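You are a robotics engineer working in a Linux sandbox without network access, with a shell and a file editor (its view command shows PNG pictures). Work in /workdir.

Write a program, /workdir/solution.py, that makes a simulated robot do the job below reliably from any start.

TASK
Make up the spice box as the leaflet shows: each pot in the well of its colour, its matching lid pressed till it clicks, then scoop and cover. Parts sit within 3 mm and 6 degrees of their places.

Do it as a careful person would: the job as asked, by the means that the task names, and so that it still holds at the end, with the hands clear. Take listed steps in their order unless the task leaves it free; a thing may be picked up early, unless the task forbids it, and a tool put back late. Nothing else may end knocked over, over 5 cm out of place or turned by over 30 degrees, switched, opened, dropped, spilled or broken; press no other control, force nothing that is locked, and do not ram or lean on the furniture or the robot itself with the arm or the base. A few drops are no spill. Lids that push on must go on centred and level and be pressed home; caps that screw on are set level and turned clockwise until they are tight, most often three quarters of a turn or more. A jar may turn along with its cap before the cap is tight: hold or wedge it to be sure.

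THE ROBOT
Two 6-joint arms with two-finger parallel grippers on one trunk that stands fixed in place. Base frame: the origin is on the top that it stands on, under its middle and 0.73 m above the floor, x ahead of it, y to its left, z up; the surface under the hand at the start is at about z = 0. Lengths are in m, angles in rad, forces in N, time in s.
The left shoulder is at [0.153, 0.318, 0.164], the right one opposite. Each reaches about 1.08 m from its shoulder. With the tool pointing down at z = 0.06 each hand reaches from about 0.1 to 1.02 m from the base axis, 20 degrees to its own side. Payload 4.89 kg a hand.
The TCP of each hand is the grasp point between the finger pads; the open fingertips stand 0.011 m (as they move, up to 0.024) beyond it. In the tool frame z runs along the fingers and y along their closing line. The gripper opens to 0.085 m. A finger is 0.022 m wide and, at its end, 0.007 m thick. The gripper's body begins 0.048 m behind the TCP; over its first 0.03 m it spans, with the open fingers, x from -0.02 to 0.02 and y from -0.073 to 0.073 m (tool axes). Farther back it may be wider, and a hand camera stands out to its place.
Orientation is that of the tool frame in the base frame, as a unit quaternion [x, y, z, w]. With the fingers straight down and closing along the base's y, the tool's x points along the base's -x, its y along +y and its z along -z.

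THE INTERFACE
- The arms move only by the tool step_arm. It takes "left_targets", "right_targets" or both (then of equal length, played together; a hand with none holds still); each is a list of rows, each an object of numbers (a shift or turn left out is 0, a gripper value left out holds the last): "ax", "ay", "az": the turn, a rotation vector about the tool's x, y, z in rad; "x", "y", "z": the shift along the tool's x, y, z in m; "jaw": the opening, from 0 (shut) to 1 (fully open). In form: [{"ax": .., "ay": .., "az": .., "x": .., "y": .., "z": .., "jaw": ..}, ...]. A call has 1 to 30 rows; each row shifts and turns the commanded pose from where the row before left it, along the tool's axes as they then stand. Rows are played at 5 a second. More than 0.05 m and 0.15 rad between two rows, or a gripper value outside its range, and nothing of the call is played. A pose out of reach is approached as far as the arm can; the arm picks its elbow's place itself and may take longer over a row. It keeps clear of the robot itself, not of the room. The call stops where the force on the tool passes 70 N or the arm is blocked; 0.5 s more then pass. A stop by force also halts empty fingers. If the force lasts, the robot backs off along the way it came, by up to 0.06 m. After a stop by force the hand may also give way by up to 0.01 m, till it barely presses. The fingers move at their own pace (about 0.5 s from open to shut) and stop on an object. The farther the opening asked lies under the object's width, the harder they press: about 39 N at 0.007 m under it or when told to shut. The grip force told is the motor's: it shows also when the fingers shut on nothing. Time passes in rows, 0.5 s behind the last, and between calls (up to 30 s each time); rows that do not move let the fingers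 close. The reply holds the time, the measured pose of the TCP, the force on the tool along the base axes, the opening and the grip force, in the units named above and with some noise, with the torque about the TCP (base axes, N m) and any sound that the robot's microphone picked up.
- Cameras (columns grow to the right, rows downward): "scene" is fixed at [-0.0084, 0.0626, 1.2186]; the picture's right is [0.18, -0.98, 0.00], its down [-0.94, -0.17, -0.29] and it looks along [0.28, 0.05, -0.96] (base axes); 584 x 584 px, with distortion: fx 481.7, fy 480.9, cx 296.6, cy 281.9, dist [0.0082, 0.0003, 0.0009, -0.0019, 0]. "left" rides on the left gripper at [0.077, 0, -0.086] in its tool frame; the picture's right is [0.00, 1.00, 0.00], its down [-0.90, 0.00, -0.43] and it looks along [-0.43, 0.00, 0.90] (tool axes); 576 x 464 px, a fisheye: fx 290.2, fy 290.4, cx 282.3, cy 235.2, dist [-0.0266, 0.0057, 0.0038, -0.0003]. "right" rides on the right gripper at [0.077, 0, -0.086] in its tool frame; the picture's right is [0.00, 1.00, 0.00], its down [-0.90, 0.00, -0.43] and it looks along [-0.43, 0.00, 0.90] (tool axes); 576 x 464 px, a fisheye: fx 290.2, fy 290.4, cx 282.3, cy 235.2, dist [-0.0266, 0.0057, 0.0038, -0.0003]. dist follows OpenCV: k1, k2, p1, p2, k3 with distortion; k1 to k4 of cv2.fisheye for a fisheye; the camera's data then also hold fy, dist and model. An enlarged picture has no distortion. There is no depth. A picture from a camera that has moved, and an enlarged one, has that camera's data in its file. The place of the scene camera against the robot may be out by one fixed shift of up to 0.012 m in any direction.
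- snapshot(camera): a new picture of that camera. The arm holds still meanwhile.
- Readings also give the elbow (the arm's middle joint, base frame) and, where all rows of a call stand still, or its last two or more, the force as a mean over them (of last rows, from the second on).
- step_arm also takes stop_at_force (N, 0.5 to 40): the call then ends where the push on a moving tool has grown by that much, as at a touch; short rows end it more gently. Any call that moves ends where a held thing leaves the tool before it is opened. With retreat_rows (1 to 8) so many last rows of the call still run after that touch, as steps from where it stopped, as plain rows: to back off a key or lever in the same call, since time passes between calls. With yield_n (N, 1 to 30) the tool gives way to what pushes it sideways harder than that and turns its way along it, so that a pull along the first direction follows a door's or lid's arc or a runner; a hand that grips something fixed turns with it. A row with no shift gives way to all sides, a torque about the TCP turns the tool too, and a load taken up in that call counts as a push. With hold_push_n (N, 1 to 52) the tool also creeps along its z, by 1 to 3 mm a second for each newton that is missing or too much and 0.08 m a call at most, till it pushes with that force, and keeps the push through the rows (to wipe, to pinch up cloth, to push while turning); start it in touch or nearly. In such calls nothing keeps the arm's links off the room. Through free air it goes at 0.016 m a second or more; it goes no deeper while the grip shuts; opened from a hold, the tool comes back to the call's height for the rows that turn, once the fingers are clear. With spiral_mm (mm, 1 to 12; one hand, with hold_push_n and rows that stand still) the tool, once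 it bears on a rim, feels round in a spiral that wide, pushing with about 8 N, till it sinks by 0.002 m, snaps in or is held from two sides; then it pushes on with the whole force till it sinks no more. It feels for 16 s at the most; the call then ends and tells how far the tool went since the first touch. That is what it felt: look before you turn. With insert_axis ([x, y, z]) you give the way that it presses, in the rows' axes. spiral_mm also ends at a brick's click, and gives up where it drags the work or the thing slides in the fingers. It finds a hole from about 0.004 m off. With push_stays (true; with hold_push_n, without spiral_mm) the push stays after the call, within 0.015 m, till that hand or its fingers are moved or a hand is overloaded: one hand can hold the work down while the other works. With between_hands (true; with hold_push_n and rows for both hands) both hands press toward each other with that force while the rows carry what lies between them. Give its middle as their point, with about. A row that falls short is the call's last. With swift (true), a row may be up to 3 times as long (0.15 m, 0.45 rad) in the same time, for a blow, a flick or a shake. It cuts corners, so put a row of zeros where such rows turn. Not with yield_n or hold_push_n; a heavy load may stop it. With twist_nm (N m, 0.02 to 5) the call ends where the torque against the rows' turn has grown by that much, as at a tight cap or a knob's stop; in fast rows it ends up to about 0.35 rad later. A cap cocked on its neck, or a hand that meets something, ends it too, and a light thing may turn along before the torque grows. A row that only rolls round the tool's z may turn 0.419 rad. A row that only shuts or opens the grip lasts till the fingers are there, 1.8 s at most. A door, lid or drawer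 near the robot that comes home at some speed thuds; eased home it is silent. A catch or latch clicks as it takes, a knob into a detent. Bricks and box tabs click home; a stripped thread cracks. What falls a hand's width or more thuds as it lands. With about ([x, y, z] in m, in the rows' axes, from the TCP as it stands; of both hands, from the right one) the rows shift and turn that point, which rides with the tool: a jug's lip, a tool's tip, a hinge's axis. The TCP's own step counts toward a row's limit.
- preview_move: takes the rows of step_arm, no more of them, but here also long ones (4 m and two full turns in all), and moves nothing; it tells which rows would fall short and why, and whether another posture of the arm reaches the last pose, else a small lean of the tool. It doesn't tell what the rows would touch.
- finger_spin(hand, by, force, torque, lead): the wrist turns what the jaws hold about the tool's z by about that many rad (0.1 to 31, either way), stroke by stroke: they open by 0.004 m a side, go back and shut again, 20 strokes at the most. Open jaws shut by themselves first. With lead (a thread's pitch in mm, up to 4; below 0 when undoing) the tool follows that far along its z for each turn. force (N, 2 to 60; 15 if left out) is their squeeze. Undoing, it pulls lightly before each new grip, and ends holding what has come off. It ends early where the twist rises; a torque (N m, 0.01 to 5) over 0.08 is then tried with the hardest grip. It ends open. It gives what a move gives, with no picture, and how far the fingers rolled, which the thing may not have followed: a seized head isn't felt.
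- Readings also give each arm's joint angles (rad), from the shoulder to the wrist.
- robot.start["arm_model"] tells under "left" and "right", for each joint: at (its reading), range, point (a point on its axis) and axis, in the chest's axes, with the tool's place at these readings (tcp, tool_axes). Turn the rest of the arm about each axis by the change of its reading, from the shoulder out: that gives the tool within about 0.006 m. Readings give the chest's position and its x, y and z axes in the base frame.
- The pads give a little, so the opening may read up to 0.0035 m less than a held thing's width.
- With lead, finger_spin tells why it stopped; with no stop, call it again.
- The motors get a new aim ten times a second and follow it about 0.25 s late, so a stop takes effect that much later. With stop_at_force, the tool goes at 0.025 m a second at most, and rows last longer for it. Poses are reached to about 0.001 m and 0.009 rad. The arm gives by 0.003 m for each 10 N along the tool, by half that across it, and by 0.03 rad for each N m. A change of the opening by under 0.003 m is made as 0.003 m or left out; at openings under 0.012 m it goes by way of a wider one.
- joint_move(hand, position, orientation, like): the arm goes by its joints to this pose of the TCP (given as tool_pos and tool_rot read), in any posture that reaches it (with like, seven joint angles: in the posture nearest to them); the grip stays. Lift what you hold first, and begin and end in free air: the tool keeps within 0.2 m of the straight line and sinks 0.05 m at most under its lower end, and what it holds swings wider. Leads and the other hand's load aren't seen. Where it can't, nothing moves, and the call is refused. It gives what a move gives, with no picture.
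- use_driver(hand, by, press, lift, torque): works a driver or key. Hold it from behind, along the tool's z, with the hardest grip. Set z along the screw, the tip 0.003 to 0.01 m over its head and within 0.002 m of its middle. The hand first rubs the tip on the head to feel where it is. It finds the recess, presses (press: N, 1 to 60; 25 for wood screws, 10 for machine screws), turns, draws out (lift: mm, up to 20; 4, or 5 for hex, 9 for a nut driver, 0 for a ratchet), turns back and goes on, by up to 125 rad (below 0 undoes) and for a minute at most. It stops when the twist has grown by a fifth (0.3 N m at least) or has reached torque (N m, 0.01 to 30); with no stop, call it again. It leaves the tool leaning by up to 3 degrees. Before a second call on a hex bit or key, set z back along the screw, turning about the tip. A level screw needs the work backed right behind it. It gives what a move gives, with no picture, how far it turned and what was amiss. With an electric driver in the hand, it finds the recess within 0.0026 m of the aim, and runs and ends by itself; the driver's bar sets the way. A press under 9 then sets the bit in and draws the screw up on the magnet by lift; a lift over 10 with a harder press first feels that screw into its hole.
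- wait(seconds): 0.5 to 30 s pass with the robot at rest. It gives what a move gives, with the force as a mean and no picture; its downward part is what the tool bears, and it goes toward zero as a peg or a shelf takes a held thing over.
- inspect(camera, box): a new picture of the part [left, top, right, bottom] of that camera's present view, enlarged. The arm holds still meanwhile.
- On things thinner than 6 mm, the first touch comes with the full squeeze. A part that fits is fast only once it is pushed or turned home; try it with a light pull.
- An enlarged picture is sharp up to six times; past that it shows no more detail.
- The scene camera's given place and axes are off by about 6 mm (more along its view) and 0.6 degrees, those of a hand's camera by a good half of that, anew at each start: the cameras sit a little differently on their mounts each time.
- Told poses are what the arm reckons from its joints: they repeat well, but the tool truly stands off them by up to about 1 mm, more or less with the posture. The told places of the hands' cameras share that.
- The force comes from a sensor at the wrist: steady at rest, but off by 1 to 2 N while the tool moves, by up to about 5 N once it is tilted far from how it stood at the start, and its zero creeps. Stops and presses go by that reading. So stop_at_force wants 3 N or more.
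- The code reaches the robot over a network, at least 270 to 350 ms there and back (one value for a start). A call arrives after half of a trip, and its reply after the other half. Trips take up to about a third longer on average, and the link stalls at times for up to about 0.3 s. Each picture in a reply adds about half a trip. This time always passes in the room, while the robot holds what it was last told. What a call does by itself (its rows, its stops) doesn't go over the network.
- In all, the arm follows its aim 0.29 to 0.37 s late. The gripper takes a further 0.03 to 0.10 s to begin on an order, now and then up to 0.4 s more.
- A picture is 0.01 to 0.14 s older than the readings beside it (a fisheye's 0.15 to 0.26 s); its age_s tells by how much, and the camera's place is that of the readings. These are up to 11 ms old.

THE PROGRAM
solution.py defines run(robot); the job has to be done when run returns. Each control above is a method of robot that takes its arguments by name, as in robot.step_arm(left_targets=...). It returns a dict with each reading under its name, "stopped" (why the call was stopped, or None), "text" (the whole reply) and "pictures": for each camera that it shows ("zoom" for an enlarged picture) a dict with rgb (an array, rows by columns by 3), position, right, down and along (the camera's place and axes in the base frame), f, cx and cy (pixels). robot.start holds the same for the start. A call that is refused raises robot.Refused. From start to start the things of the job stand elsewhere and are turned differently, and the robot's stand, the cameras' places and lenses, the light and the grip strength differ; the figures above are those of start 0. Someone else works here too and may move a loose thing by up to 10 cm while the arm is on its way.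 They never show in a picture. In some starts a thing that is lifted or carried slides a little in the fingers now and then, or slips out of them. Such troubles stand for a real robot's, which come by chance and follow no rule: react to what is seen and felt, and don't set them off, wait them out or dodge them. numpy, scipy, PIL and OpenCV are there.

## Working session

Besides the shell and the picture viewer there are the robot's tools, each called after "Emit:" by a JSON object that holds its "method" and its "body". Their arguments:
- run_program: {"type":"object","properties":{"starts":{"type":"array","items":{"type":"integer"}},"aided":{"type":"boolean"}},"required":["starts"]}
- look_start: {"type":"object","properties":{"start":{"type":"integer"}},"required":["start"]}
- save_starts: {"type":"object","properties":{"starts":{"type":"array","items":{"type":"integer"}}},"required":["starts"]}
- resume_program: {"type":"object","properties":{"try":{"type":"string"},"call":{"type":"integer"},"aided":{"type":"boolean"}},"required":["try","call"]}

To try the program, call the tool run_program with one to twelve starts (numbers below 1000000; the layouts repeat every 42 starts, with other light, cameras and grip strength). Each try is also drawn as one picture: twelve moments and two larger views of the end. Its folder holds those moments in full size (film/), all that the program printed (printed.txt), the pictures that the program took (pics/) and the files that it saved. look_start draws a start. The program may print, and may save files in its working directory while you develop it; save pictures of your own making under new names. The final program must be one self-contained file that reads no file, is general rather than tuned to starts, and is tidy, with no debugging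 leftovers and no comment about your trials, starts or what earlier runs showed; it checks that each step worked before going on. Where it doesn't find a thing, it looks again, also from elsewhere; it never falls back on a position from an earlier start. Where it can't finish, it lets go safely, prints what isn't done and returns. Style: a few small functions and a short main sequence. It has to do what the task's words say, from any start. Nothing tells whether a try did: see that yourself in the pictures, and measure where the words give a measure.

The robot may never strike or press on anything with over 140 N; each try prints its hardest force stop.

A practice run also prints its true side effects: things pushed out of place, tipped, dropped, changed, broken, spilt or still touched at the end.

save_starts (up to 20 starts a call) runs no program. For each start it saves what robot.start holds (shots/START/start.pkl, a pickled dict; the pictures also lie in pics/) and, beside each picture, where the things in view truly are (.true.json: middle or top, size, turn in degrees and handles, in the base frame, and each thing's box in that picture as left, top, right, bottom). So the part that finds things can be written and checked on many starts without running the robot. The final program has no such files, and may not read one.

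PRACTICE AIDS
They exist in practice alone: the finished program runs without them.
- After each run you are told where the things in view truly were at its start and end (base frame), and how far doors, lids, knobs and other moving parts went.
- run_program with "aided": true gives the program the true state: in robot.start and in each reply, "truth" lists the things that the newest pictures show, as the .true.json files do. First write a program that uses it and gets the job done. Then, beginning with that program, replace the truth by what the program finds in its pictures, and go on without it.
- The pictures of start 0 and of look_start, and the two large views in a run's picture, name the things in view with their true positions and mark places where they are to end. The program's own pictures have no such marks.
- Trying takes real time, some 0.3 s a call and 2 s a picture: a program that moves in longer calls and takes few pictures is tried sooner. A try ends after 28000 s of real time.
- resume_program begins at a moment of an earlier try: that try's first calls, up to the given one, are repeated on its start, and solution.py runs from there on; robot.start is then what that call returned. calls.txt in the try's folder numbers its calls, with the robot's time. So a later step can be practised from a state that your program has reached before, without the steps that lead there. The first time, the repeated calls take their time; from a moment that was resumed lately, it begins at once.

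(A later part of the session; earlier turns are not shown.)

Emit:
{"method": "run_program", "body": {"starts": [0,1,2,3,4,5,6,7,8,9,10,11], "aided": true}}

```text
start 0: the program ran to its end; ended at 80 s after 31 calls; force stops 0; side effects: none; picture: runs/010_start0/film.png
truly, at the start (base frame, m): spice box base middle [0.35, -0.052, 0.013], turned -87.0 degrees; chilli pot middle [0.391, 0.235, 0.024], turned -86.0 degrees; turmeric pot middle [0.301, 0.317, 0.024], turned -86.0 degrees; mint pot middle [0.397, 0.149, 0.024], turned -86.0 degrees; salt pot middle [0.312, 0.143, 0.024], turned -86.0 degrees; cumin pot middle [0.306, 0.23, 0.024], turned -86.0 degrees; pepper pot middle [0.385, 0.322, 0.024], turned -86.0 degrees; spice scoop middle [0.466, 0.24, 0.034], turned -86.0 degrees; spice box cover middle [0.366, -0.334, 0.05], turned -92.0 degrees; chilli lid middle [0.22, 0.224, 0.016], turned -86.0 degrees; turmeric lid middle [0.201, -0.415, 0.016], turned -92.0 degrees; mint lid middle [0.207, -0.241, 0.016], turned -92.0 degrees; salt lid middle [0.215, 0.311, 0.016], turned -86.0 degrees; cumin lid middle [0.226, 0.137, 0.016], turned -86.0 degrees; pepper lid middle [0.204, -0.328, 0.016], turned -92.0 degrees; spice box leaflet middle [0.634, -0.05, 0.133], turned -90.0 degrees
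truly, at the end (base frame, m): spice box base middle [0.35, -0.052, 0.013], turned -87.0 degrees; chilli pot middle [0.391, 0.235, 0.024], turned -86.0 degrees; turmeric pot middle [0.301, 0.317, 0.024], turned -86.0 degrees; mint pot middle [0.397, 0.149, 0.024], turned -86.0 degrees; salt pot middle [0.312, 0.143, 0.024], turned -86.0 degrees; cumin pot middle [0.306, 0.23, 0.024], turned -86.0 degrees; pepper pot middle [0.385, 0.322, 0.024], turned -86.0 degrees; spice scoop middle [0.466, 0.24, 0.034], turned -86.0 degrees; spice box cover middle [0.366, -0.334, 0.05], turned -92.0 degrees; chilli lid middle [0.22, 0.224, 0.016], turned -86.0 degrees; turmeric lid middle [0.201, -0.415, 0.016], turned -92.0 degrees; mint lid middle [0.207, -0.241, 0.016], turned -92.0 degrees; salt lid middle [0.215, 0.311, 0.016], turned -86.0 degrees; cumin lid middle [0.226, 0.137, 0.016], turned -86.0 degrees; pepper lid middle [0.204, -0.328, 0.016], turned -92.0 degrees; spice cover tray middle [0.325, -0.332, 0.006], turned -92.0 degrees

start 1: the program ran to its end; ended at 76 s after 31 calls; force stops 0; side effects: none; picture: runs/010_start1/film.png
truly, at the start (base frame, m): spice box base middle [0.364, -0.046, 0.013], turned -89.0 degrees; chilli pot middle [0.39, 0.223, 0.024], turned -89.0 degrees; turmeric pot middle [0.304, 0.309, 0.024], turned -89.0 degrees; mint pot middle [0.39, 0.136, 0.024], turned -89.0 degrees; salt pot middle [0.305, 0.135, 0.024], turned -89.0 degrees; cumin pot middle [0.305, 0.222, 0.024], turned -89.0 degrees; pepper pot middle [0.389, 0.31, 0.024], turned -89.0 degrees; spice scoop middle [0.465, 0.224, 0.034], turned -89.0 degrees; spice box cover middle [0.382, -0.338, 0.05], turned -88.0 degrees; chilli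 lid middle [0.219, 0.221, 0.016], turned -89.0 degrees; turmeric lid middle [0.223, -0.431, 0.016], turned -88.0 degrees; mint lid middle [0.217, -0.257, 0.016], turned -88.0 degrees; salt lid middle [0.218, 0.308, 0.016], turned -89.0 degrees; cumin lid middle [0.219, 0.134, 0.016], turned -89.0 degrees; pepper lid middle [0.22, -0.344, 0.016], turned -88.0 degrees; spice box leaflet middle [0.632, -0.041, 0.133], turned -89.0 degrees
truly, at the end (base frame, m): spice box base middle [0.364, -0.046, 0.013], turned -89.0 degrees; chilli pot middle [0.39, 0.223, 0.024], turned -89.0 degrees; turmeric pot middle [0.304, 0.309, 0.024], turned -89.0 degrees; mint pot middle [0.39, 0.136, 0.024], turned -89.0 degrees; salt pot middle [0.305, 0.135, 0.024], turned -89.0 degrees; cumin pot middle [0.305, 0.222, 0.024], turned -89.0 degrees; pepper pot middle [0.389, 0.31, 0.024], turned -89.0 degrees; spice scoop middle [0.465, 0.224, 0.034], turned -89.0 degrees; spice box cover middle [0.382, -0.338, 0.05], turned -88.0 degrees; chilli lid middle [0.219, 0.221, 0.016], turned -89.0 degrees; turmeric lid middle [0.223, -0.431, 0.016], turned -88.0 degrees; mint lid middle [0.217, -0.257, 0.016], turned -88.0 degrees; salt lid middle [0.218, 0.308, 0.016], turned -89.0 degrees; cumin lid middle [0.219, 0.134, 0.016], turned -89.0 degrees; pepper lid middle [0.22, -0.344, 0.016], turned -88.0 degrees; spice cover tray middle [0.341, -0.34, 0.006], turned -88.0 degrees

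start 2: the program ran to its end; ended at 75 s after 31 calls; force stops 0; side effects: none; picture: runs/010_start2/film.png
truly, at the start (base frame, m): spice box base middle [0.363, -0.073, 0.013], turned -91.0 degrees; chilli pot middle [0.395, 0.25, 0.024], turned -95.0 degrees; turmeric pot middle [0.319, 0.345, 0.024], turned -95.0 degrees; mint pot middle [0.387, 0.164, 0.024], turned -95.0 degrees; salt pot middle [0.302, 0.172, 0.024], turned -95.0 degrees; cumin pot middle [0.31, 0.259, 0.024], turned -95.0 degrees; pepper pot middle [0.403, 0.337, 0.024], turned -95.0 degrees; spice scoop middle [0.47, 0.243, 0.034], turned -95.0 degrees; spice box cover middle [0.38, -0.348, 0.05], turned -92.0 degrees; chilli lid middle [0.225, 0.267, 0.016], turned -95.0 degrees; turmeric lid middle [0.216, -0.43, 0.016], turned -92.0 degrees; mint lid middle [0.221, -0.256, 0.016], turned -92.0 degrees; salt lid middle [0.233, 0.353, 0.016], turned -95.0 degrees; cumin lid middle [0.216, 0.18, 0.016], turned -95.0 degrees; pepper lid middle [0.218, -0.343, 0.016], turned -92.0 degrees; spice box leaflet middle [0.625, -0.06, 0.133], turned -90.0 degrees
truly, at the end (base frame, m): spice box base middle [0.363, -0.073, 0.013], turned -91.0 degrees; chilli pot middle [0.395, 0.25, 0.024], turned -95.0 degrees; turmeric pot middle [0.319, 0.345, 0.024], turned -95.0 degrees; mint pot middle [0.387, 0.164, 0.024], turned -95.0 degrees; salt pot middle [0.302, 0.172, 0.024], turned -95.0 degrees; cumin pot middle [0.31, 0.259, 0.024], turned -95.0 degrees; pepper pot middle [0.403, 0.337, 0.024], turned -95.0 degrees; spice scoop middle [0.47, 0.243, 0.034], turned -95.0 degrees; spice box cover middle [0.38, -0.348, 0.05], turned -92.0 degrees; chilli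 lid middle [0.225, 0.267, 0.016], turned -95.0 degrees; turmeric lid middle [0.216, -0.43, 0.016], turned -92.0 degrees; mint lid middle [0.221, -0.256, 0.016], turned -92.0 degrees; salt lid middle [0.233, 0.353, 0.016], turned -95.0 degrees; cumin lid middle [0.216, 0.18, 0.016], turned -95.0 degrees; pepper lid middle [0.218, -0.343, 0.016], turned -92.0 degrees; spice cover tray middle [0.339, -0.347, 0.006], turned -92.0 degrees

start 3: the program ran to its end; ended at 74 s after 31 calls; force stops 0; side effects: none; picture: runs/010_start3/film.png
truly, at the start (base frame, m): spice box base middle [0.366, -0.11, 0.013], turned -85.0 degrees; chilli pot middle [0.398, 0.166, 0.024], turned -93.0 degrees; turmeric pot middle [0.318, 0.258, 0.024], turned -93.0 degrees; mint pot middle [0.393, 0.079, 0.024], turned -93.0 degrees; salt pot middle [0.308, 0.084, 0.024], turned -93.0 degrees; cumin pot middle [0.313, 0.171, 0.024], turned -93.0 degrees; pepper pot middle [0.403, 0.253, 0.024], turned -93.0 degrees; spice scoop middle [0.473, 0.162, 0.034], turned -93.0 degrees; spice box cover middle [0.362, -0.425, 0.05], turned -101.0 degrees; chilli lid middle [0.227, 0.176, 0.016], turned -93.0 degrees; turmeric lid middle [0.187, -0.481, 0.016], turned -101.0 degrees; mint lid middle [0.219, -0.31, 0.016], turned -101.0 degrees; salt lid middle [0.232, 0.263, 0.016], turned -93.0 degrees; cumin lid middle [0.222, 0.09, 0.016], turned -93.0 degrees; pepper lid middle [0.203, -0.395, 0.016], turned -101.0 degrees; spice box leaflet middle [0.625, -0.11, 0.133], turned -90.0 degrees
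truly, at the end (base frame, m): spice box base middle [0.366, -0.11, 0.013], turned -85.0 degrees; chilli pot middle [0.398, 0.166, 0.024], turned -93.0 degrees; turmeric pot middle [0.318, 0.258, 0.024], turned -93.0 degrees; mint pot middle [0.393, 0.079, 0.024], turned -93.0 degrees; salt pot middle [0.308, 0.084, 0.024], turned -93.0 degrees; cumin pot middle [0.313, 0.171, 0.024], turned -93.0 degrees; pepper pot middle [0.403, 0.253, 0.024], turned -93.0 degrees; spice scoop middle [0.473, 0.162, 0.034], turned -93.0 degrees; spice box cover middle [0.362, -0.425, 0.05], turned -101.0 degrees; chilli lid middle [0.227, 0.176, 0.016], turned -93.0 degrees; turmeric lid middle [0.187, -0.481, 0.016], turned -101.0 degrees; mint lid middle [0.219, -0.31, 0.016], turned -101.0 degrees; salt lid middle [0.232, 0.263, 0.016], turned -93.0 degrees; cumin lid middle [0.222, 0.09, 0.016], turned -93.0 degrees; pepper lid middle [0.203, -0.395, 0.016], turned -101.0 degrees; spice cover tray middle [0.322, -0.418, 0.006], turned -101.0 degrees

start 4: the program ran to its end; ended at 78 s after 31 calls; force stops 0; side effects: none; picture: runs/010_start4/film.png
truly, at the start (base frame, m): spice box base middle [0.343, -0.08, 0.013], turned -90.0 degrees; chilli pot middle [0.401, 0.233, 0.024], turned -93.0 degrees; turmeric pot middle [0.321, 0.324, 0.024], turned -93.0 degrees; mint pot middle [0.397, 0.146, 0.024], turned -93.0 degrees; salt pot middle [0.312, 0.15, 0.024], turned -93.0 degrees; cumin pot middle [0.316, 0.237, 0.024], turned -93.0 degrees; pepper pot middle [0.406, 0.319, 0.024], turned -93.0 degrees; spice scoop middle [0.476, 0.229, 0.034], turned -93.0 degrees; spice box cover middle [0.375, -0.369, 0.05], turned -93.0 degrees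; chilli lid middle [0.23, 0.242, 0.016], turned -93.0 degrees; turmeric lid middle [0.209, -0.449, 0.016], turned -93.0 degrees; mint lid middle [0.217, -0.275, 0.016], turned -93.0 degrees; salt lid middle [0.235, 0.329, 0.016], turned -93.0 degrees; cumin lid middle [0.226, 0.155, 0.016], turned -93.0 degrees; pepper lid middle [0.213, -0.362, 0.016], turned -93.0 degrees; spice box leaflet middle [0.625, -0.06, 0.133], turned -90.0 degrees
truly, at the end (base frame, m): spice box base middle [0.343, -0.08, 0.013], turned -90.0 degrees; chilli pot middle [0.401, 0.233, 0.024], turned -93.0 degrees; turmeric pot middle [0.321, 0.324, 0.024], turned -93.0 degrees; mint pot middle [0.397, 0.146, 0.024], turned -93.0 degrees; salt pot middle [0.312, 0.15, 0.024], turned -93.0 degrees; cumin pot middle [0.316, 0.237, 0.024], turned -93.0 degrees; pepper pot middle [0.406, 0.319, 0.024], turned -93.0 degrees; spice scoop middle [0.476, 0.229, 0.034], turned -93.0 degrees; spice box cover middle [0.375, -0.369, 0.05], turned -93.0 degrees; chilli lid middle [0.23, 0.242, 0.016], turned -93.0 degrees; turmeric lid middle [0.209, -0.449, 0.016], turned -93.0 degrees; mint lid middle [0.217, -0.275, 0.016], turned -93.0 degrees; salt lid middle [0.235, 0.329, 0.016], turned -93.0 degrees; cumin lid middle [0.226, 0.155, 0.016], turned -93.0 degrees; pepper lid middle [0.213, -0.362, 0.016], turned -93.0 degrees; spice cover tray middle [0.334, -0.367, 0.006], turned -93.0 degrees

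start 5: the program ran to its end; ended at 78 s after 31 calls; force stops 0; side effects: none; picture: runs/010_start5/film.png
truly, at the start (base frame, m): spice box base middle [0.34, -0.06, 0.013], turned -90.0 degrees; chilli pot middle [0.394, 0.211, 0.024], turned -89.0 degrees; turmeric pot middle [0.308, 0.296, 0.024], turned -89.0 degrees; mint pot middle [0.396, 0.124, 0.024], turned -89.0 degrees; salt pot middle [0.311, 0.122, 0.024], turned -89.0 degrees; cumin pot middle [0.309, 0.209, 0.024], turned -89.0 degrees; pepper pot middle [0.393, 0.298, 0.024], turned -89.0 degrees; spice scoop middle [0.469, 0.212, 0.034], turned -89.0 degrees; spice box cover middle [0.372, -0.334, 0.05], turned -93.0 degrees; chilli lid middle [0.223, 0.208, 0.016], turned -89.0 degrees; turmeric lid middle [0.206, -0.414, 0.016], turned -93.0 degrees; mint lid middle [0.214, -0.24, 0.016], turned -93.0 degrees; salt lid middle [0.222, 0.295, 0.016], turned -89.0 degrees; cumin lid middle [0.225, 0.121, 0.016], turned -89.0 degrees; pepper lid middle [0.21, -0.327, 0.016], turned -93.0 degrees; spice box leaflet middle [0.63, -0.079, 0.133], turned -89.0 degrees
truly, at the end (base frame, m): spice box base middle [0.34, -0.06, 0.013], turned -90.0 degrees; chilli pot middle [0.394, 0.211, 0.024], turned -89.0 degrees; turmeric pot middle [0.308, 0.296, 0.024], turned -89.0 degrees; mint pot middle [0.396, 0.124, 0.024], turned -89.0 degrees; salt pot middle [0.311, 0.122, 0.024], turned -89.0 degrees; cumin pot middle [0.309, 0.209, 0.024], turned -89.0 degrees; pepper pot middle [0.393, 0.298, 0.024], turned -89.0 degrees; spice scoop middle [0.469, 0.212, 0.034], turned -89.0 degrees; spice box cover middle [0.372, -0.334, 0.05], turned -93.0 degrees; chilli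 lid middle [0.223, 0.208, 0.016], turned -89.0 degrees; turmeric lid middle [0.206, -0.414, 0.016], turned -93.0 degrees; mint lid middle [0.214, -0.24, 0.016], turned -93.0 degrees; salt lid middle [0.222, 0.295, 0.016], turned -89.0 degrees; cumin lid middle [0.225, 0.121, 0.016], turned -89.0 degrees; pepper lid middle [0.21, -0.327, 0.016], turned -93.0 degrees; spice cover tray middle [0.331, -0.333, 0.006], turned -93.0 degrees

start 6: the program ran to its end; ended at 78 s after 31 calls; force stops 0; side effects: none; picture: runs/010_start6/film.png
truly, at the start (base frame, m): spice box base middle [0.364, -0.083, 0.013], turned -85.0 degrees; chilli pot middle [0.385, 0.227, 0.024], turned -94.0 degrees; turmeric pot middle [0.307, 0.319, 0.024], turned -94.0 degrees; mint pot middle [0.379, 0.14, 0.024], turned -94.0 degrees; salt pot middle [0.295, 0.146, 0.024], turned -94.0 degrees; cumin pot middle [0.301, 0.232, 0.024], turned -94.0 degrees; pepper pot middle [0.392, 0.313, 0.024], turned -94.0 degrees; spice scoop middle [0.46, 0.221, 0.034], turned -94.0 degrees; spice box cover middle [0.373, -0.361, 0.05], turned -89.0 degrees; chilli lid middle [0.215, 0.238, 0.016], turned -94.0 degrees; turmeric lid middle [0.212, -0.45, 0.016], turned -89.0 degrees; mint lid middle [0.21, -0.276, 0.016], turned -89.0 degrees; salt lid middle [0.221, 0.325, 0.016], turned -94.0 degrees; cumin lid middle [0.209, 0.152, 0.016], turned -94.0 degrees; pepper lid middle [0.211, -0.363, 0.016], turned -89.0 degrees; spice box leaflet middle [0.63, -0.052, 0.133], turned -90.0 degrees
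truly, at the end (base frame, m): spice box base middle [0.364, -0.083, 0.013], turned -85.0 degrees; chilli pot middle [0.385, 0.227, 0.024], turned -94.0 degrees; turmeric pot middle [0.307, 0.319, 0.024], turned -94.0 degrees; mint pot middle [0.379, 0.14, 0.024], turned -94.0 degrees; salt pot middle [0.295, 0.146, 0.024], turned -94.0 degrees; cumin pot middle [0.301, 0.232, 0.024], turned -94.0 degrees; pepper pot middle [0.392, 0.313, 0.024], turned -94.0 degrees; spice scoop middle [0.46, 0.221, 0.034], turned -94.0 degrees; spice box cover middle [0.373, -0.361, 0.05], turned -89.0 degrees; chilli lid middle [0.215, 0.238, 0.016], turned -94.0 degrees; turmeric lid middle [0.212, -0.45, 0.016], turned -89.0 degrees; mint lid middle [0.21, -0.276, 0.016], turned -89.0 degrees; salt lid middle [0.221, 0.325, 0.016], turned -94.0 degrees; cumin lid middle [0.209, 0.152, 0.016], turned -94.0 degrees; pepper lid middle [0.211, -0.363, 0.016], turned -89.0 degrees; spice cover tray middle [0.332, -0.362, 0.006], turned -89.0 degrees

start 7: the program ran to its end; ended at 80 s after 31 calls; force stops 0; side effects: none; picture: runs/010_start7/film.png
truly, at the start (base frame, m): spice box base middle [0.354, -0.054, 0.013], turned -86.0 degrees; chilli pot middle [0.389, 0.23, 0.024], turned -90.0 degrees; turmeric pot middle [0.303, 0.316, 0.024], turned -90.0 degrees; mint pot middle [0.389, 0.143, 0.024], turned -90.0 degrees; salt pot middle [0.304, 0.142, 0.024], turned -90.0 degrees; cumin pot middle [0.304, 0.229, 0.024], turned -90.0 degrees; pepper pot middle [0.388, 0.317, 0.024], turned -90.0 degrees; spice scoop middle [0.464, 0.23, 0.034], turned -90.0 degrees; spice box cover middle [0.357, -0.352, 0.05], turned -78.0 degrees; chilli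 lid middle [0.218, 0.229, 0.016], turned -90.0 degrees; turmeric lid middle [0.215, -0.47, 0.016], turned -78.0 degrees; mint lid middle [0.18, -0.299, 0.016], turned -78.0 degrees; salt lid middle [0.217, 0.316, 0.016], turned -90.0 degrees; cumin lid middle [0.218, 0.142, 0.016], turned -90.0 degrees; pepper lid middle [0.198, -0.385, 0.016], turned -78.0 degrees; spice box leaflet middle [0.615, -0.059, 0.133], turned -91.0 degrees
truly, at the end (base frame, m): spice box base middle [0.354, -0.054, 0.013], turned -86.0 degrees; chilli pot middle [0.389, 0.23, 0.024], turned -90.0 degrees; turmeric pot middle [0.303, 0.316, 0.024], turned -90.0 degrees; mint pot middle [0.389, 0.143, 0.024], turned -90.0 degrees; salt pot middle [0.304, 0.142, 0.024], turned -90.0 degrees; cumin pot middle [0.304, 0.229, 0.024], turned -90.0 degrees; pepper pot middle [0.388, 0.317, 0.024], turned -90.0 degrees; spice scoop middle [0.464, 0.23, 0.034], turned -90.0 degrees; spice box cover middle [0.357, -0.352, 0.05], turned -78.0 degrees; chilli lid middle [0.218, 0.229, 0.016], turned -90.0 degrees; turmeric lid middle [0.215, -0.47, 0.016], turned -78.0 degrees; mint lid middle [0.18, -0.299, 0.016], turned -78.0 degrees; salt lid middle [0.217, 0.316, 0.016], turned -90.0 degrees; cumin lid middle [0.218, 0.142, 0.016], turned -90.0 degrees; pepper lid middle [0.198, -0.385, 0.016], turned -78.0 degrees; spice cover tray middle [0.316, -0.36, 0.006], turned -78.0 degrees

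start 8: the program ran to its end; ended at 77 s after 31 calls; force stops 0; side effects: none; picture: runs/010_start8/film.png
truly, at the start (base frame, m): spice box base middle [0.34, -0.06, 0.013], turned -90.0 degrees; chilli pot middle [0.391, 0.223, 0.024], turned -88.0 degrees; turmeric pot middle [0.302, 0.306, 0.024], turned -88.0 degrees; mint pot middle [0.394, 0.136, 0.024], turned -88.0 degrees; salt pot middle [0.309, 0.132, 0.024], turned -88.0 degrees; cumin pot middle [0.306, 0.219, 0.024], turned -88.0 degrees; pepper pot middle [0.387, 0.309, 0.024], turned -88.0 degrees; spice scoop middle [0.466, 0.226, 0.034], turned -88.0 degrees; spice box cover middle [0.356, -0.345, 0.05], turned -95.0 degrees; chilli lid middle [0.22, 0.216, 0.016], turned -88.0 degrees; turmeric lid middle [0.186, -0.416, 0.016], turned -95.0 degrees; mint lid middle [0.203, -0.243, 0.016], turned -95.0 degrees; salt lid middle [0.216, 0.302, 0.016], turned -88.0 degrees; cumin lid middle [0.224, 0.129, 0.016], turned -88.0 degrees; pepper lid middle [0.195, -0.33, 0.016], turned -95.0 degrees; spice box leaflet middle [0.627, -0.047, 0.133], turned -92.0 degrees
truly, at the end (base frame, m): spice box base middle [0.34, -0.06, 0.013], turned -90.0 degrees; chilli pot middle [0.391, 0.223, 0.024], turned -88.0 degrees; turmeric pot middle [0.302, 0.306, 0.024], turned -88.0 degrees; mint pot middle [0.394, 0.136, 0.024], turned -88.0 degrees; salt pot middle [0.309, 0.132, 0.024], turned -88.0 degrees; cumin pot middle [0.306, 0.219, 0.024], turned -88.0 degrees; pepper pot middle [0.387, 0.309, 0.024], turned -88.0 degrees; spice scoop middle [0.466, 0.226, 0.034], turned -88.0 degrees; spice box cover middle [0.356, -0.345, 0.05], turned -95.0 degrees; chilli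 lid middle [0.22, 0.216, 0.016], turned -88.0 degrees; turmeric lid middle [0.186, -0.416, 0.016], turned -95.0 degrees; mint lid middle [0.203, -0.243, 0.016], turned -95.0 degrees; salt lid middle [0.216, 0.302, 0.016], turned -88.0 degrees; cumin lid middle [0.224, 0.129, 0.016], turned -88.0 degrees; pepper lid middle [0.195, -0.33, 0.016], turned -95.0 degrees; spice cover tray middle [0.315, -0.341, 0.006], turned -95.0 degrees

start 9: the program ran to its end; ended at 76 s after 31 calls; force stops 0; side effects: none; picture: runs/010_start9/film.png
truly, at the start (base frame, m): spice box base middle [0.372, -0.076, 0.013], turned -83.0 degrees; chilli pot middle [0.39, 0.22, 0.024], turned -90.0 degrees; turmeric pot middle [0.305, 0.307, 0.024], turned -90.0 degrees; mint pot middle [0.39, 0.133, 0.024], turned -90.0 degrees; salt pot middle [0.305, 0.133, 0.024], turned -90.0 degrees; cumin pot middle [0.305, 0.22, 0.024], turned -90.0 degrees; pepper pot middle [0.39, 0.307, 0.024], turned -90.0 degrees; spice scoop middle [0.465, 0.22, 0.034], turned -90.0 degrees; spice box cover middle [0.352, -0.363, 0.05], turned -87.0 degrees; chilli lid middle [0.219, 0.22, 0.016], turned -90.0 degrees; turmeric lid middle [0.195, -0.459, 0.016], turned -87.0 degrees; mint lid middle [0.186, -0.285, 0.016], turned -87.0 degrees; salt lid middle [0.219, 0.307, 0.016], turned -90.0 degrees; cumin lid middle [0.219, 0.133, 0.016], turned -90.0 degrees; pepper lid middle [0.19, -0.372, 0.016], turned -87.0 degrees; spice box leaflet middle [0.618, -0.097, 0.133], turned -92.0 degrees
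truly, at the end (base frame, m): spice box base middle [0.372, -0.076, 0.013], turned -83.0 degrees; chilli pot middle [0.39, 0.22, 0.024], turned -90.0 degrees; turmeric pot middle [0.305, 0.307, 0.024], turned -90.0 degrees; mint pot middle [0.39, 0.133, 0.024], turned -90.0 degrees; salt pot middle [0.305, 0.133, 0.024], turned -90.0 degrees; cumin pot middle [0.305, 0.22, 0.024], turned -90.0 degrees; pepper pot middle [0.39, 0.307, 0.024], turned -90.0 degrees; spice scoop middle [0.465, 0.22, 0.034], turned -90.0 degrees; spice box cover middle [0.352, -0.363, 0.05], turned -87.0 degrees; chilli lid middle [0.219, 0.22, 0.016], turned -90.0 degrees; turmeric lid middle [0.195, -0.459, 0.016], turned -87.0 degrees; mint lid middle [0.186, -0.285, 0.016], turned -87.0 degrees; salt lid middle [0.219, 0.307, 0.016], turned -90.0 degrees; cumin lid middle [0.219, 0.133, 0.016], turned -90.0 degrees; pepper lid middle [0.19, -0.372, 0.016], turned -87.0 degrees; spice cover tray middle [0.311, -0.365, 0.006], turned -87.0 degrees

start 10: the program ran to its end; ended at 79 s after 31 calls; force stops 0; side effects: none; picture: runs/010_start10/film.png
truly, at the start (base frame, m): spice box base middle [0.36, -0.067, 0.013], turned -97.0 degrees; chilli pot middle [0.402, 0.221, 0.024], turned -89.0 degrees; turmeric pot middle [0.316, 0.307, 0.024], turned -89.0 degrees; mint pot middle [0.402, 0.134, 0.024], turned -89.0 degrees; salt pot middle [0.317, 0.133, 0.024], turned -89.0 degrees; cumin pot middle [0.317, 0.22, 0.024], turned -89.0 degrees; pepper pot middle [0.401, 0.308, 0.024], turned -89.0 degrees; spice scoop middle [0.477, 0.221, 0.034], turned -89.0 degrees; spice box cover middle [0.365, -0.357, 0.05], turned -87.0 degrees; chilli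 lid middle [0.231, 0.219, 0.016], turned -89.0 degrees; turmeric lid middle [0.208, -0.452, 0.016], turned -87.0 degrees; mint lid middle [0.199, -0.278, 0.016], turned -87.0 degrees; salt lid middle [0.23, 0.306, 0.016], turned -89.0 degrees; cumin lid middle [0.231, 0.132, 0.016], turned -89.0 degrees; pepper lid middle [0.203, -0.365, 0.016], turned -87.0 degrees; spice box leaflet middle [0.625, -0.06, 0.133], turned -90.0 degrees
truly, at the end (base frame, m): spice box base middle [0.36, -0.067, 0.013], turned -97.0 degrees; chilli pot middle [0.402, 0.221, 0.024], turned -89.0 degrees; turmeric pot middle [0.316, 0.307, 0.024], turned -89.0 degrees; mint pot middle [0.402, 0.134, 0.024], turned -89.0 degrees; salt pot middle [0.317, 0.133, 0.024], turned -89.0 degrees; cumin pot middle [0.317, 0.22, 0.024], turned -89.0 degrees; pepper pot middle [0.401, 0.308, 0.024], turned -89.0 degrees; spice scoop middle [0.477, 0.221, 0.034], turned -89.0 degrees; spice box cover middle [0.365, -0.357, 0.05], turned -87.0 degrees; chilli lid middle [0.231, 0.219, 0.016], turned -89.0 degrees; turmeric lid middle [0.208, -0.452, 0.016], turned -87.0 degrees; mint lid middle [0.199, -0.278, 0.016], turned -87.0 degrees; salt lid middle [0.23, 0.306, 0.016], turned -89.0 degrees; cumin lid middle [0.231, 0.132, 0.016], turned -89.0 degrees; pepper lid middle [0.203, -0.365, 0.016], turned -87.0 degrees; spice cover tray middle [0.324, -0.359, 0.006], turned -87.0 degrees

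start 11: the program ran to its end; ended at 75 s after 31 calls; force stops 0; side effects: none; picture: runs/010_start11/film.png
truly, at the start (base frame, m): spice box base middle [0.363, -0.041, 0.013], turned -90.0 degrees; chilli pot middle [0.405, 0.24, 0.024], turned -91.0 degrees; turmeric pot middle [0.321, 0.329, 0.024], turned -91.0 degrees; mint pot middle [0.403, 0.153, 0.024], turned -91.0 degrees; salt pot middle [0.318, 0.155, 0.024], turned -91.0 degrees; cumin pot middle [0.32, 0.242, 0.024], turned -91.0 degrees; pepper pot middle [0.406, 0.327, 0.024], turned -91.0 degrees; spice scoop middle [0.48, 0.239, 0.034], turned -91.0 degrees; spice box cover middle [0.364, -0.366, 0.05], turned -92.0 degrees; chilli lid middle [0.234, 0.244, 0.016], turned -91.0 degrees; turmeric lid middle [0.198, -0.446, 0.016], turned -92.0 degrees; mint lid middle [0.205, -0.272, 0.016], turned -92.0 degrees; salt lid middle [0.235, 0.331, 0.016], turned -91.0 degrees; cumin lid middle [0.232, 0.157, 0.016], turned -91.0 degrees; pepper lid middle [0.202, -0.359, 0.016], turned -92.0 degrees; spice box leaflet middle [0.625, -0.06, 0.133], turned -90.0 degrees
truly, at the end (base frame, m): spice box base middle [0.363, -0.041, 0.013], turned -90.0 degrees; chilli pot middle [0.405, 0.24, 0.024], turned -91.0 degrees; turmeric pot middle [0.321, 0.329, 0.024], turned -91.0 degrees; mint pot middle [0.403, 0.153, 0.024], turned -91.0 degrees; salt pot middle [0.318, 0.155, 0.024], turned -91.0 degrees; cumin pot middle [0.32, 0.242, 0.024], turned -91.0 degrees; pepper pot middle [0.406, 0.327, 0.024], turned -91.0 degrees; spice scoop middle [0.48, 0.239, 0.034], turned -91.0 degrees; spice box cover middle [0.364, -0.366, 0.05], turned -92.0 degrees;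 chilli lid middle [0.234, 0.244, 0.016], turned -91.0 degrees; turmeric lid middle [0.198, -0.446, 0.016], turned -92.0 degrees; mint lid middle [0.205, -0.272, 0.016], turned -92.0 degrees; salt lid middle [0.235, 0.331, 0.016], turned -91.0 degrees; cumin lid middle [0.232, 0.157, 0.016], turned -91.0 degrees; pepper lid middle [0.202, -0.359, 0.016], turned -92.0 degrees; spice cover tray middle [0.323, -0.364, 0.006], turned -92.0 degrees
```

```bash
cd /workdir; ls; cat src/a_vision.py; cat src/b_hand.py
```

```text
ba.py
ba2.py
ba3.py
ba4.py
cal0.pkl
geo.py
lib0.py
lib1.py
ml.py
mont.py
pics
runs
shots
solution.py
src
start0
t1.py
t2.py
t3.py
tab.py
v
"""Make up the spice box: six pots, their lids, the scoop and the cover, in the leaflet's order.

Every part is round, so each is found by matching its circles to the edges in an enlarged hand
camera picture. Both cameras are first calibrated on the rings of the box's base.
"""
from dataclasses import dataclass
from itertools import product

import cv2
import numpy as np
from scipy.optimize import least_squares, minimize
from scipy.spatial.transform import Rotation as Rot

MM = 0.001
X, Y, UP = np.eye(3)
LEVEL = Rot.identity()
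OPEN = 0.085


def unit(v):
    return v / np.linalg.norm(v, axis=-1, keepdims=True)


def heading(angle):
    return np.stack([np.cos(angle), np.sin(angle), np.zeros_like(angle)], -1)


def circle(radius, height, side=False, centre=(0, 0, 0), count=40):
    """Rows of point, tangent and outward normal (zero unless the circle lies on a side wall)."""
    out = heading(np.linspace(0, 2 * np.pi, count, endpoint=False))
    return np.stack([centre + (out * radius + UP * height) * MM, np.cross(UP, out), out * side], 1)


def fingertip(gap):
    """How far the fingertips stand beyond the TCP at this opening."""
    return np.sqrt(0.0575 ** 2 - (gap / 2 - 0.0055) ** 2) - 0.033


def finger_boxes(gap):
    """Corners of the boxes that make up the two fingers, in the tool frame."""
    tip, pad = fingertip(gap), gap / 2
    boxes = [(0.0115, (pad, pad + 0.008), (tip - 0.038, tip)),
             (0.0140, (pad + 0.005, pad + 0.016), (tip - 0.040, tip - 0.013)),
             (0.0200, (pad + 0.002, pad + 0.030), (-0.048, tip - 0.034)),
             (0.0200, (0.0, 0.073), (-0.060, -0.045))]
    return np.array([list(product((-x, x), np.multiply(y, s), z)) for x, y, z in boxes for s in (1, -1)])


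class View:
    """An enlarged picture of a hand camera, with its corrected pose and its edges."""

    def __init__(self, picture, mount, fingers):
        self.rgb, self.f = picture["rgb"], picture["f"]
        self.centre = np.array([picture["cx"], picture["cy"]])
        self.told = (np.array(picture["position"]),
                     Rot.from_matrix(np.transpose([picture[k] for k in ("right", "down", "along")])))
        self.origin, self.axes = self.pose(mount)
        self.open = np.ones(self.rgb.shape[:2], np.float32)
        for box in fingers:
            cv2.fillConvexPoly(self.open, cv2.convexHull(self.pixels(box).round().astype(np.int32)), 0)
        self.edges = self.find_edges()
        self.blurred = {}

    def pose(self, mount):
        origin, rot = self.told
        return origin + rot.apply(mount[:3]), (rot * Rot.from_rotvec(mount[3:])).as_matrix()

    def pixels(self, points):
        q = (points - self.origin) @ self.axes
        return self.f * q[..., :2] / np.maximum(q[..., 2:], MM) + self.centre

    def find_edges(self):
        """Thin edges as (cos, sin) of twice their direction, so that polarity does not count."""
        image = cv2.GaussianBlur(np.sqrt(self.rgb.astype(np.float32) + 10), (0, 0), 1.2)
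        gx, gy = cv2.Sobel(image, -1, 1, 0), cv2.Sobel(image, -1, 0, 1)
        twice = np.arctan2((2 * gx * gy).sum(2), (gx * gx - gy * gy).sum(2))
        size = np.sqrt((gx * gx + gy * gy).sum(2))
        nx, ny = np.cos(twice / 2), np.sin(twice / 2)
        v, u = np.indices(size.shape, np.float32)
        ridge = np.all([size >= cv2.remap(size, u + s * nx, v + s * ny, cv2.INTER_LINEAR) for s in (1, -1)], 0)
        weight = ridge * self.open * np.clip(size / np.median(size) / 2 - 1, 0, 1)
        return np.dstack([-weight * np.cos(twice), -weight * np.sin(twice)]).astype(np.float32)

    def sample(self, image, pixels):
        flat = pixels.reshape(-1, pixels.shape[-2], 2).astype(np.float32)
        return cv2.remap(image, flat, None, cv2.INTER_LINEAR).reshape(*pixels.shape[:-1], -1)

    def support(self, outline, places, rot, blur):
        """The share of the visible outline that lies on edges (to within blur), for each place."""
        places = np.atleast_2d(places)
        sigma = max(1.0, round(2 * blur * self.f / np.linalg.norm(places.mean(0) - self.origin)) / 2)
        if sigma not in self.blurred:
            field = cv2.GaussianBlur(self.edges, (0, 0), sigma) * (sigma * np.sqrt(2 * np.pi))
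            self.blurred[sigma] = np.dstack([field, self.open]).astype(np.float32)
        points, tangents, normals = np.moveaxis(outline @ rot.as_matrix().T, 1, 0)
        shares = []
        for chunk in np.array_split(places, len(places) // 2000 + 1):
            world = chunk[:, None] + points
            at = self.pixels(world)
            du, dv = np.moveaxis(unit(self.pixels(world + tangents * MM) - at + 1e-9), -1, 0)
            a, b, seen = np.moveaxis(self.sample(self.blurred[sigma], at), -1, 0)
            faces = ((self.origin - world) * normals).sum(-1) >= 0
            hit = faces * (a * (du * du - dv * dv) + b * 2 * du * dv)
            shares.append(hit.sum(1) / np.maximum((faces * seen).sum(1), 0.5 * faces.sum(1) + 1))
        return np.concatenate(shares)

    def fit(self, outline, place, rot=LEVEL, shifts=(X, Y), turns=(), blurs=(1.5, 0.7, 0.3)):
        """Move the outline along the given shifts and turns until it lies best on the edges."""
        n = len(shifts)

        def moved(x):
            turn = x[n:] @ np.reshape(turns, (-1, 3))
            return place + x[:n] @ np.array(shifts) * MM, Rot.from_rotvec(turn * MM) * rot

        x = np.zeros(n + len(turns))
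        for blur in blurs:
            best = minimize(lambda x: 1e-4 * x @ x - self.support(outline, *moved(x), blur * MM)[0], x,
                            method="Nelder-Mead",
                            options=dict(initial_simplex=x + blur * np.eye(len(x) + 1, len(x)),
                                         xatol=0.05 * blur, fatol=1e-3))
            x = best.x
        return (*moved(x), self.support(outline, *moved(x), blurs[-1] * MM)[0])


class Trouble(Exception):
    """A step did not work and has to be tried afresh."""


def tool(yaw, lean=0.0):
    """Fingers down and the camera looking along yaw; lean tips the wrist over that way."""
    return Rot.from_euler("yz", [lean, yaw]) * Rot.from_quat([0, 1, 0, 0])


def row(start, start_rot, end, end_rot):
    values = [*start_rot.inv().apply(end - start), *(start_rot.inv() * end_rot).as_rotvec()]
    return dict(zip(("x", "y", "z", "ax", "ay", "az"), map(float, values)))


class Hand:
    """One arm with its gripper and camera."""

    def __init__(self, robot, side):
        self.robot, self.side = robot, side
        self.foot = np.array(robot.start["arm_model"][side]["point"][0]) * [1, 1, 0]
        self.read(robot.start)
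        self.aim = self.rot
        self.mount = np.zeros(6)
        self.held = None
        lens = robot.start["pictures"][side]
        self.lens_at = self.rot.inv().apply(lens["position"] - self.pos)
        self.lens_axes = self.rot.inv().apply([lens[k] for k in ("right", "down", "along")])
        self.lens = lens

    def read(self, reply):
        self.pos = np.array(reply[self.side + "_tool_pos"])
        self.rot = Rot.from_quat(reply[self.side + "_tool_rot"])
        self.gap = reply[self.side + "_finger_gap"]
        self.stopped, self.heard = reply["stopped"], reply.get("heard", "")

    def play(self, rows, **options):
        for first in range(0, len(rows), 30):
            self.read(self.robot.step_arm(**{self.side + "_targets": rows[first:first + 30]}, **options))
            if self.stopped:
                break
        if (self.aim.inv() * self.rot).magnitude() > 0.025:
            self.aim = self.rot
        if self.held and self.gap < self.held.kind.width - 0.006:
            raise Trouble(f"the {self.held} is not in the fingers")

    def move(self, pos, rot=None, gap=None):
        """Go straight to a pose through free air, starting and ending gently."""
        start, start_rot = self.pos, self.aim
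        self.aim = self.aim if rot is None else rot
        turn = (start_rot.inv() * self.aim).as_rotvec()
        pace = 0.018 if self.held else 0.028
        count = int(max(np.linalg.norm(pos - start) / pace, np.linalg.norm(turn) / 0.085)) + 2
        shares = (1 - np.cos(np.linspace(0, np.pi, count + 1))) / 2
        poses = [(start + (pos - start) * s, start_rot * Rot.from_rotvec(turn * s)) for s in shares]
        rows = [row(*a, *b) for a, b in zip(poses, poses[1:])]
        if gap is not None:
            rows[0]["jaw"] = gap / OPEN
        self.play(rows)
        if self.stopped or np.linalg.norm(self.pos - pos) > 0.008:
            raise Trouble(f"the {self.side} hand did not get through")

    def settle(self, target, point=(0, 0, 0)):
        """Nudge the tool until a point that rides with it stands over the target."""
        for _ in range(4):
            error = target - self.pos - self.rot.apply(point)
            if np.linalg.norm(error * [1, 1, 0.3]) < 0.35 * MM:
                break
            self.play([row(np.zeros(3), self.aim, 0.8 * error, self.aim)])

    def feel(self, shift, step=0.002, force=4.0):
        """Move straight and slowly; True if the way was free, False if something was touched."""
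        count = int(np.linalg.norm(shift) / step) + 1
        self.play([row(np.zeros(3), self.aim, shift / count, self.aim)] * count, stop_at_force=force)
        return not self.stopped

    def jaw(self, gap):
        self.play([{"jaw": gap / OPEN}])

    def can_follow(self, poses):
        poses = [(self.pos, self.aim), *poses]
        rows = [row(*a, *b) for a, b in zip(poses, poses[1:])]
        reply = self.robot.preview_move(**{self.side + "_targets": rows})
        return "fall short" not in reply["text"]

    def bearing(self, place):
        return np.arctan2(place[1] - self.foot[1], place[0] - self.foot[0])

    def facing(self, place, distance, rot):
        """Where the TCP must be for the camera to look at a place from this far off."""
        return place - rot.apply(self.lens_axes[2] * distance + self.lens_at)

    def look(self, place, radius):
        """An enlarged picture of what lies within the radius of a place."""
        ray = self.lens_axes @ (self.rot.inv().apply(place - self.pos) - self.lens_at)
        off_axis = np.arctan2(np.hypot(*ray[:2]), ray[2])
        middle = self.lens["f"] * off_axis * unit(ray[:2] + 1e-9) + [self.lens["cx"], self.lens["cy"]]
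        half = min(self.lens["f"] * np.arctan(radius / np.linalg.norm(ray)), 150)
        middle = np.clip(middle, half, np.array(self.lens["rgb"].shape[1::-1]) - half)
        box = [int(v) for v in (*(middle - half), *(middle + half))]
        picture = self.robot.inspect(camera=self.side, box=box)["pictures"]["zoom"]
        return View(picture, self.mount, self.pos + finger_boxes(self.gap) @ self.rot.as_matrix().T)
```

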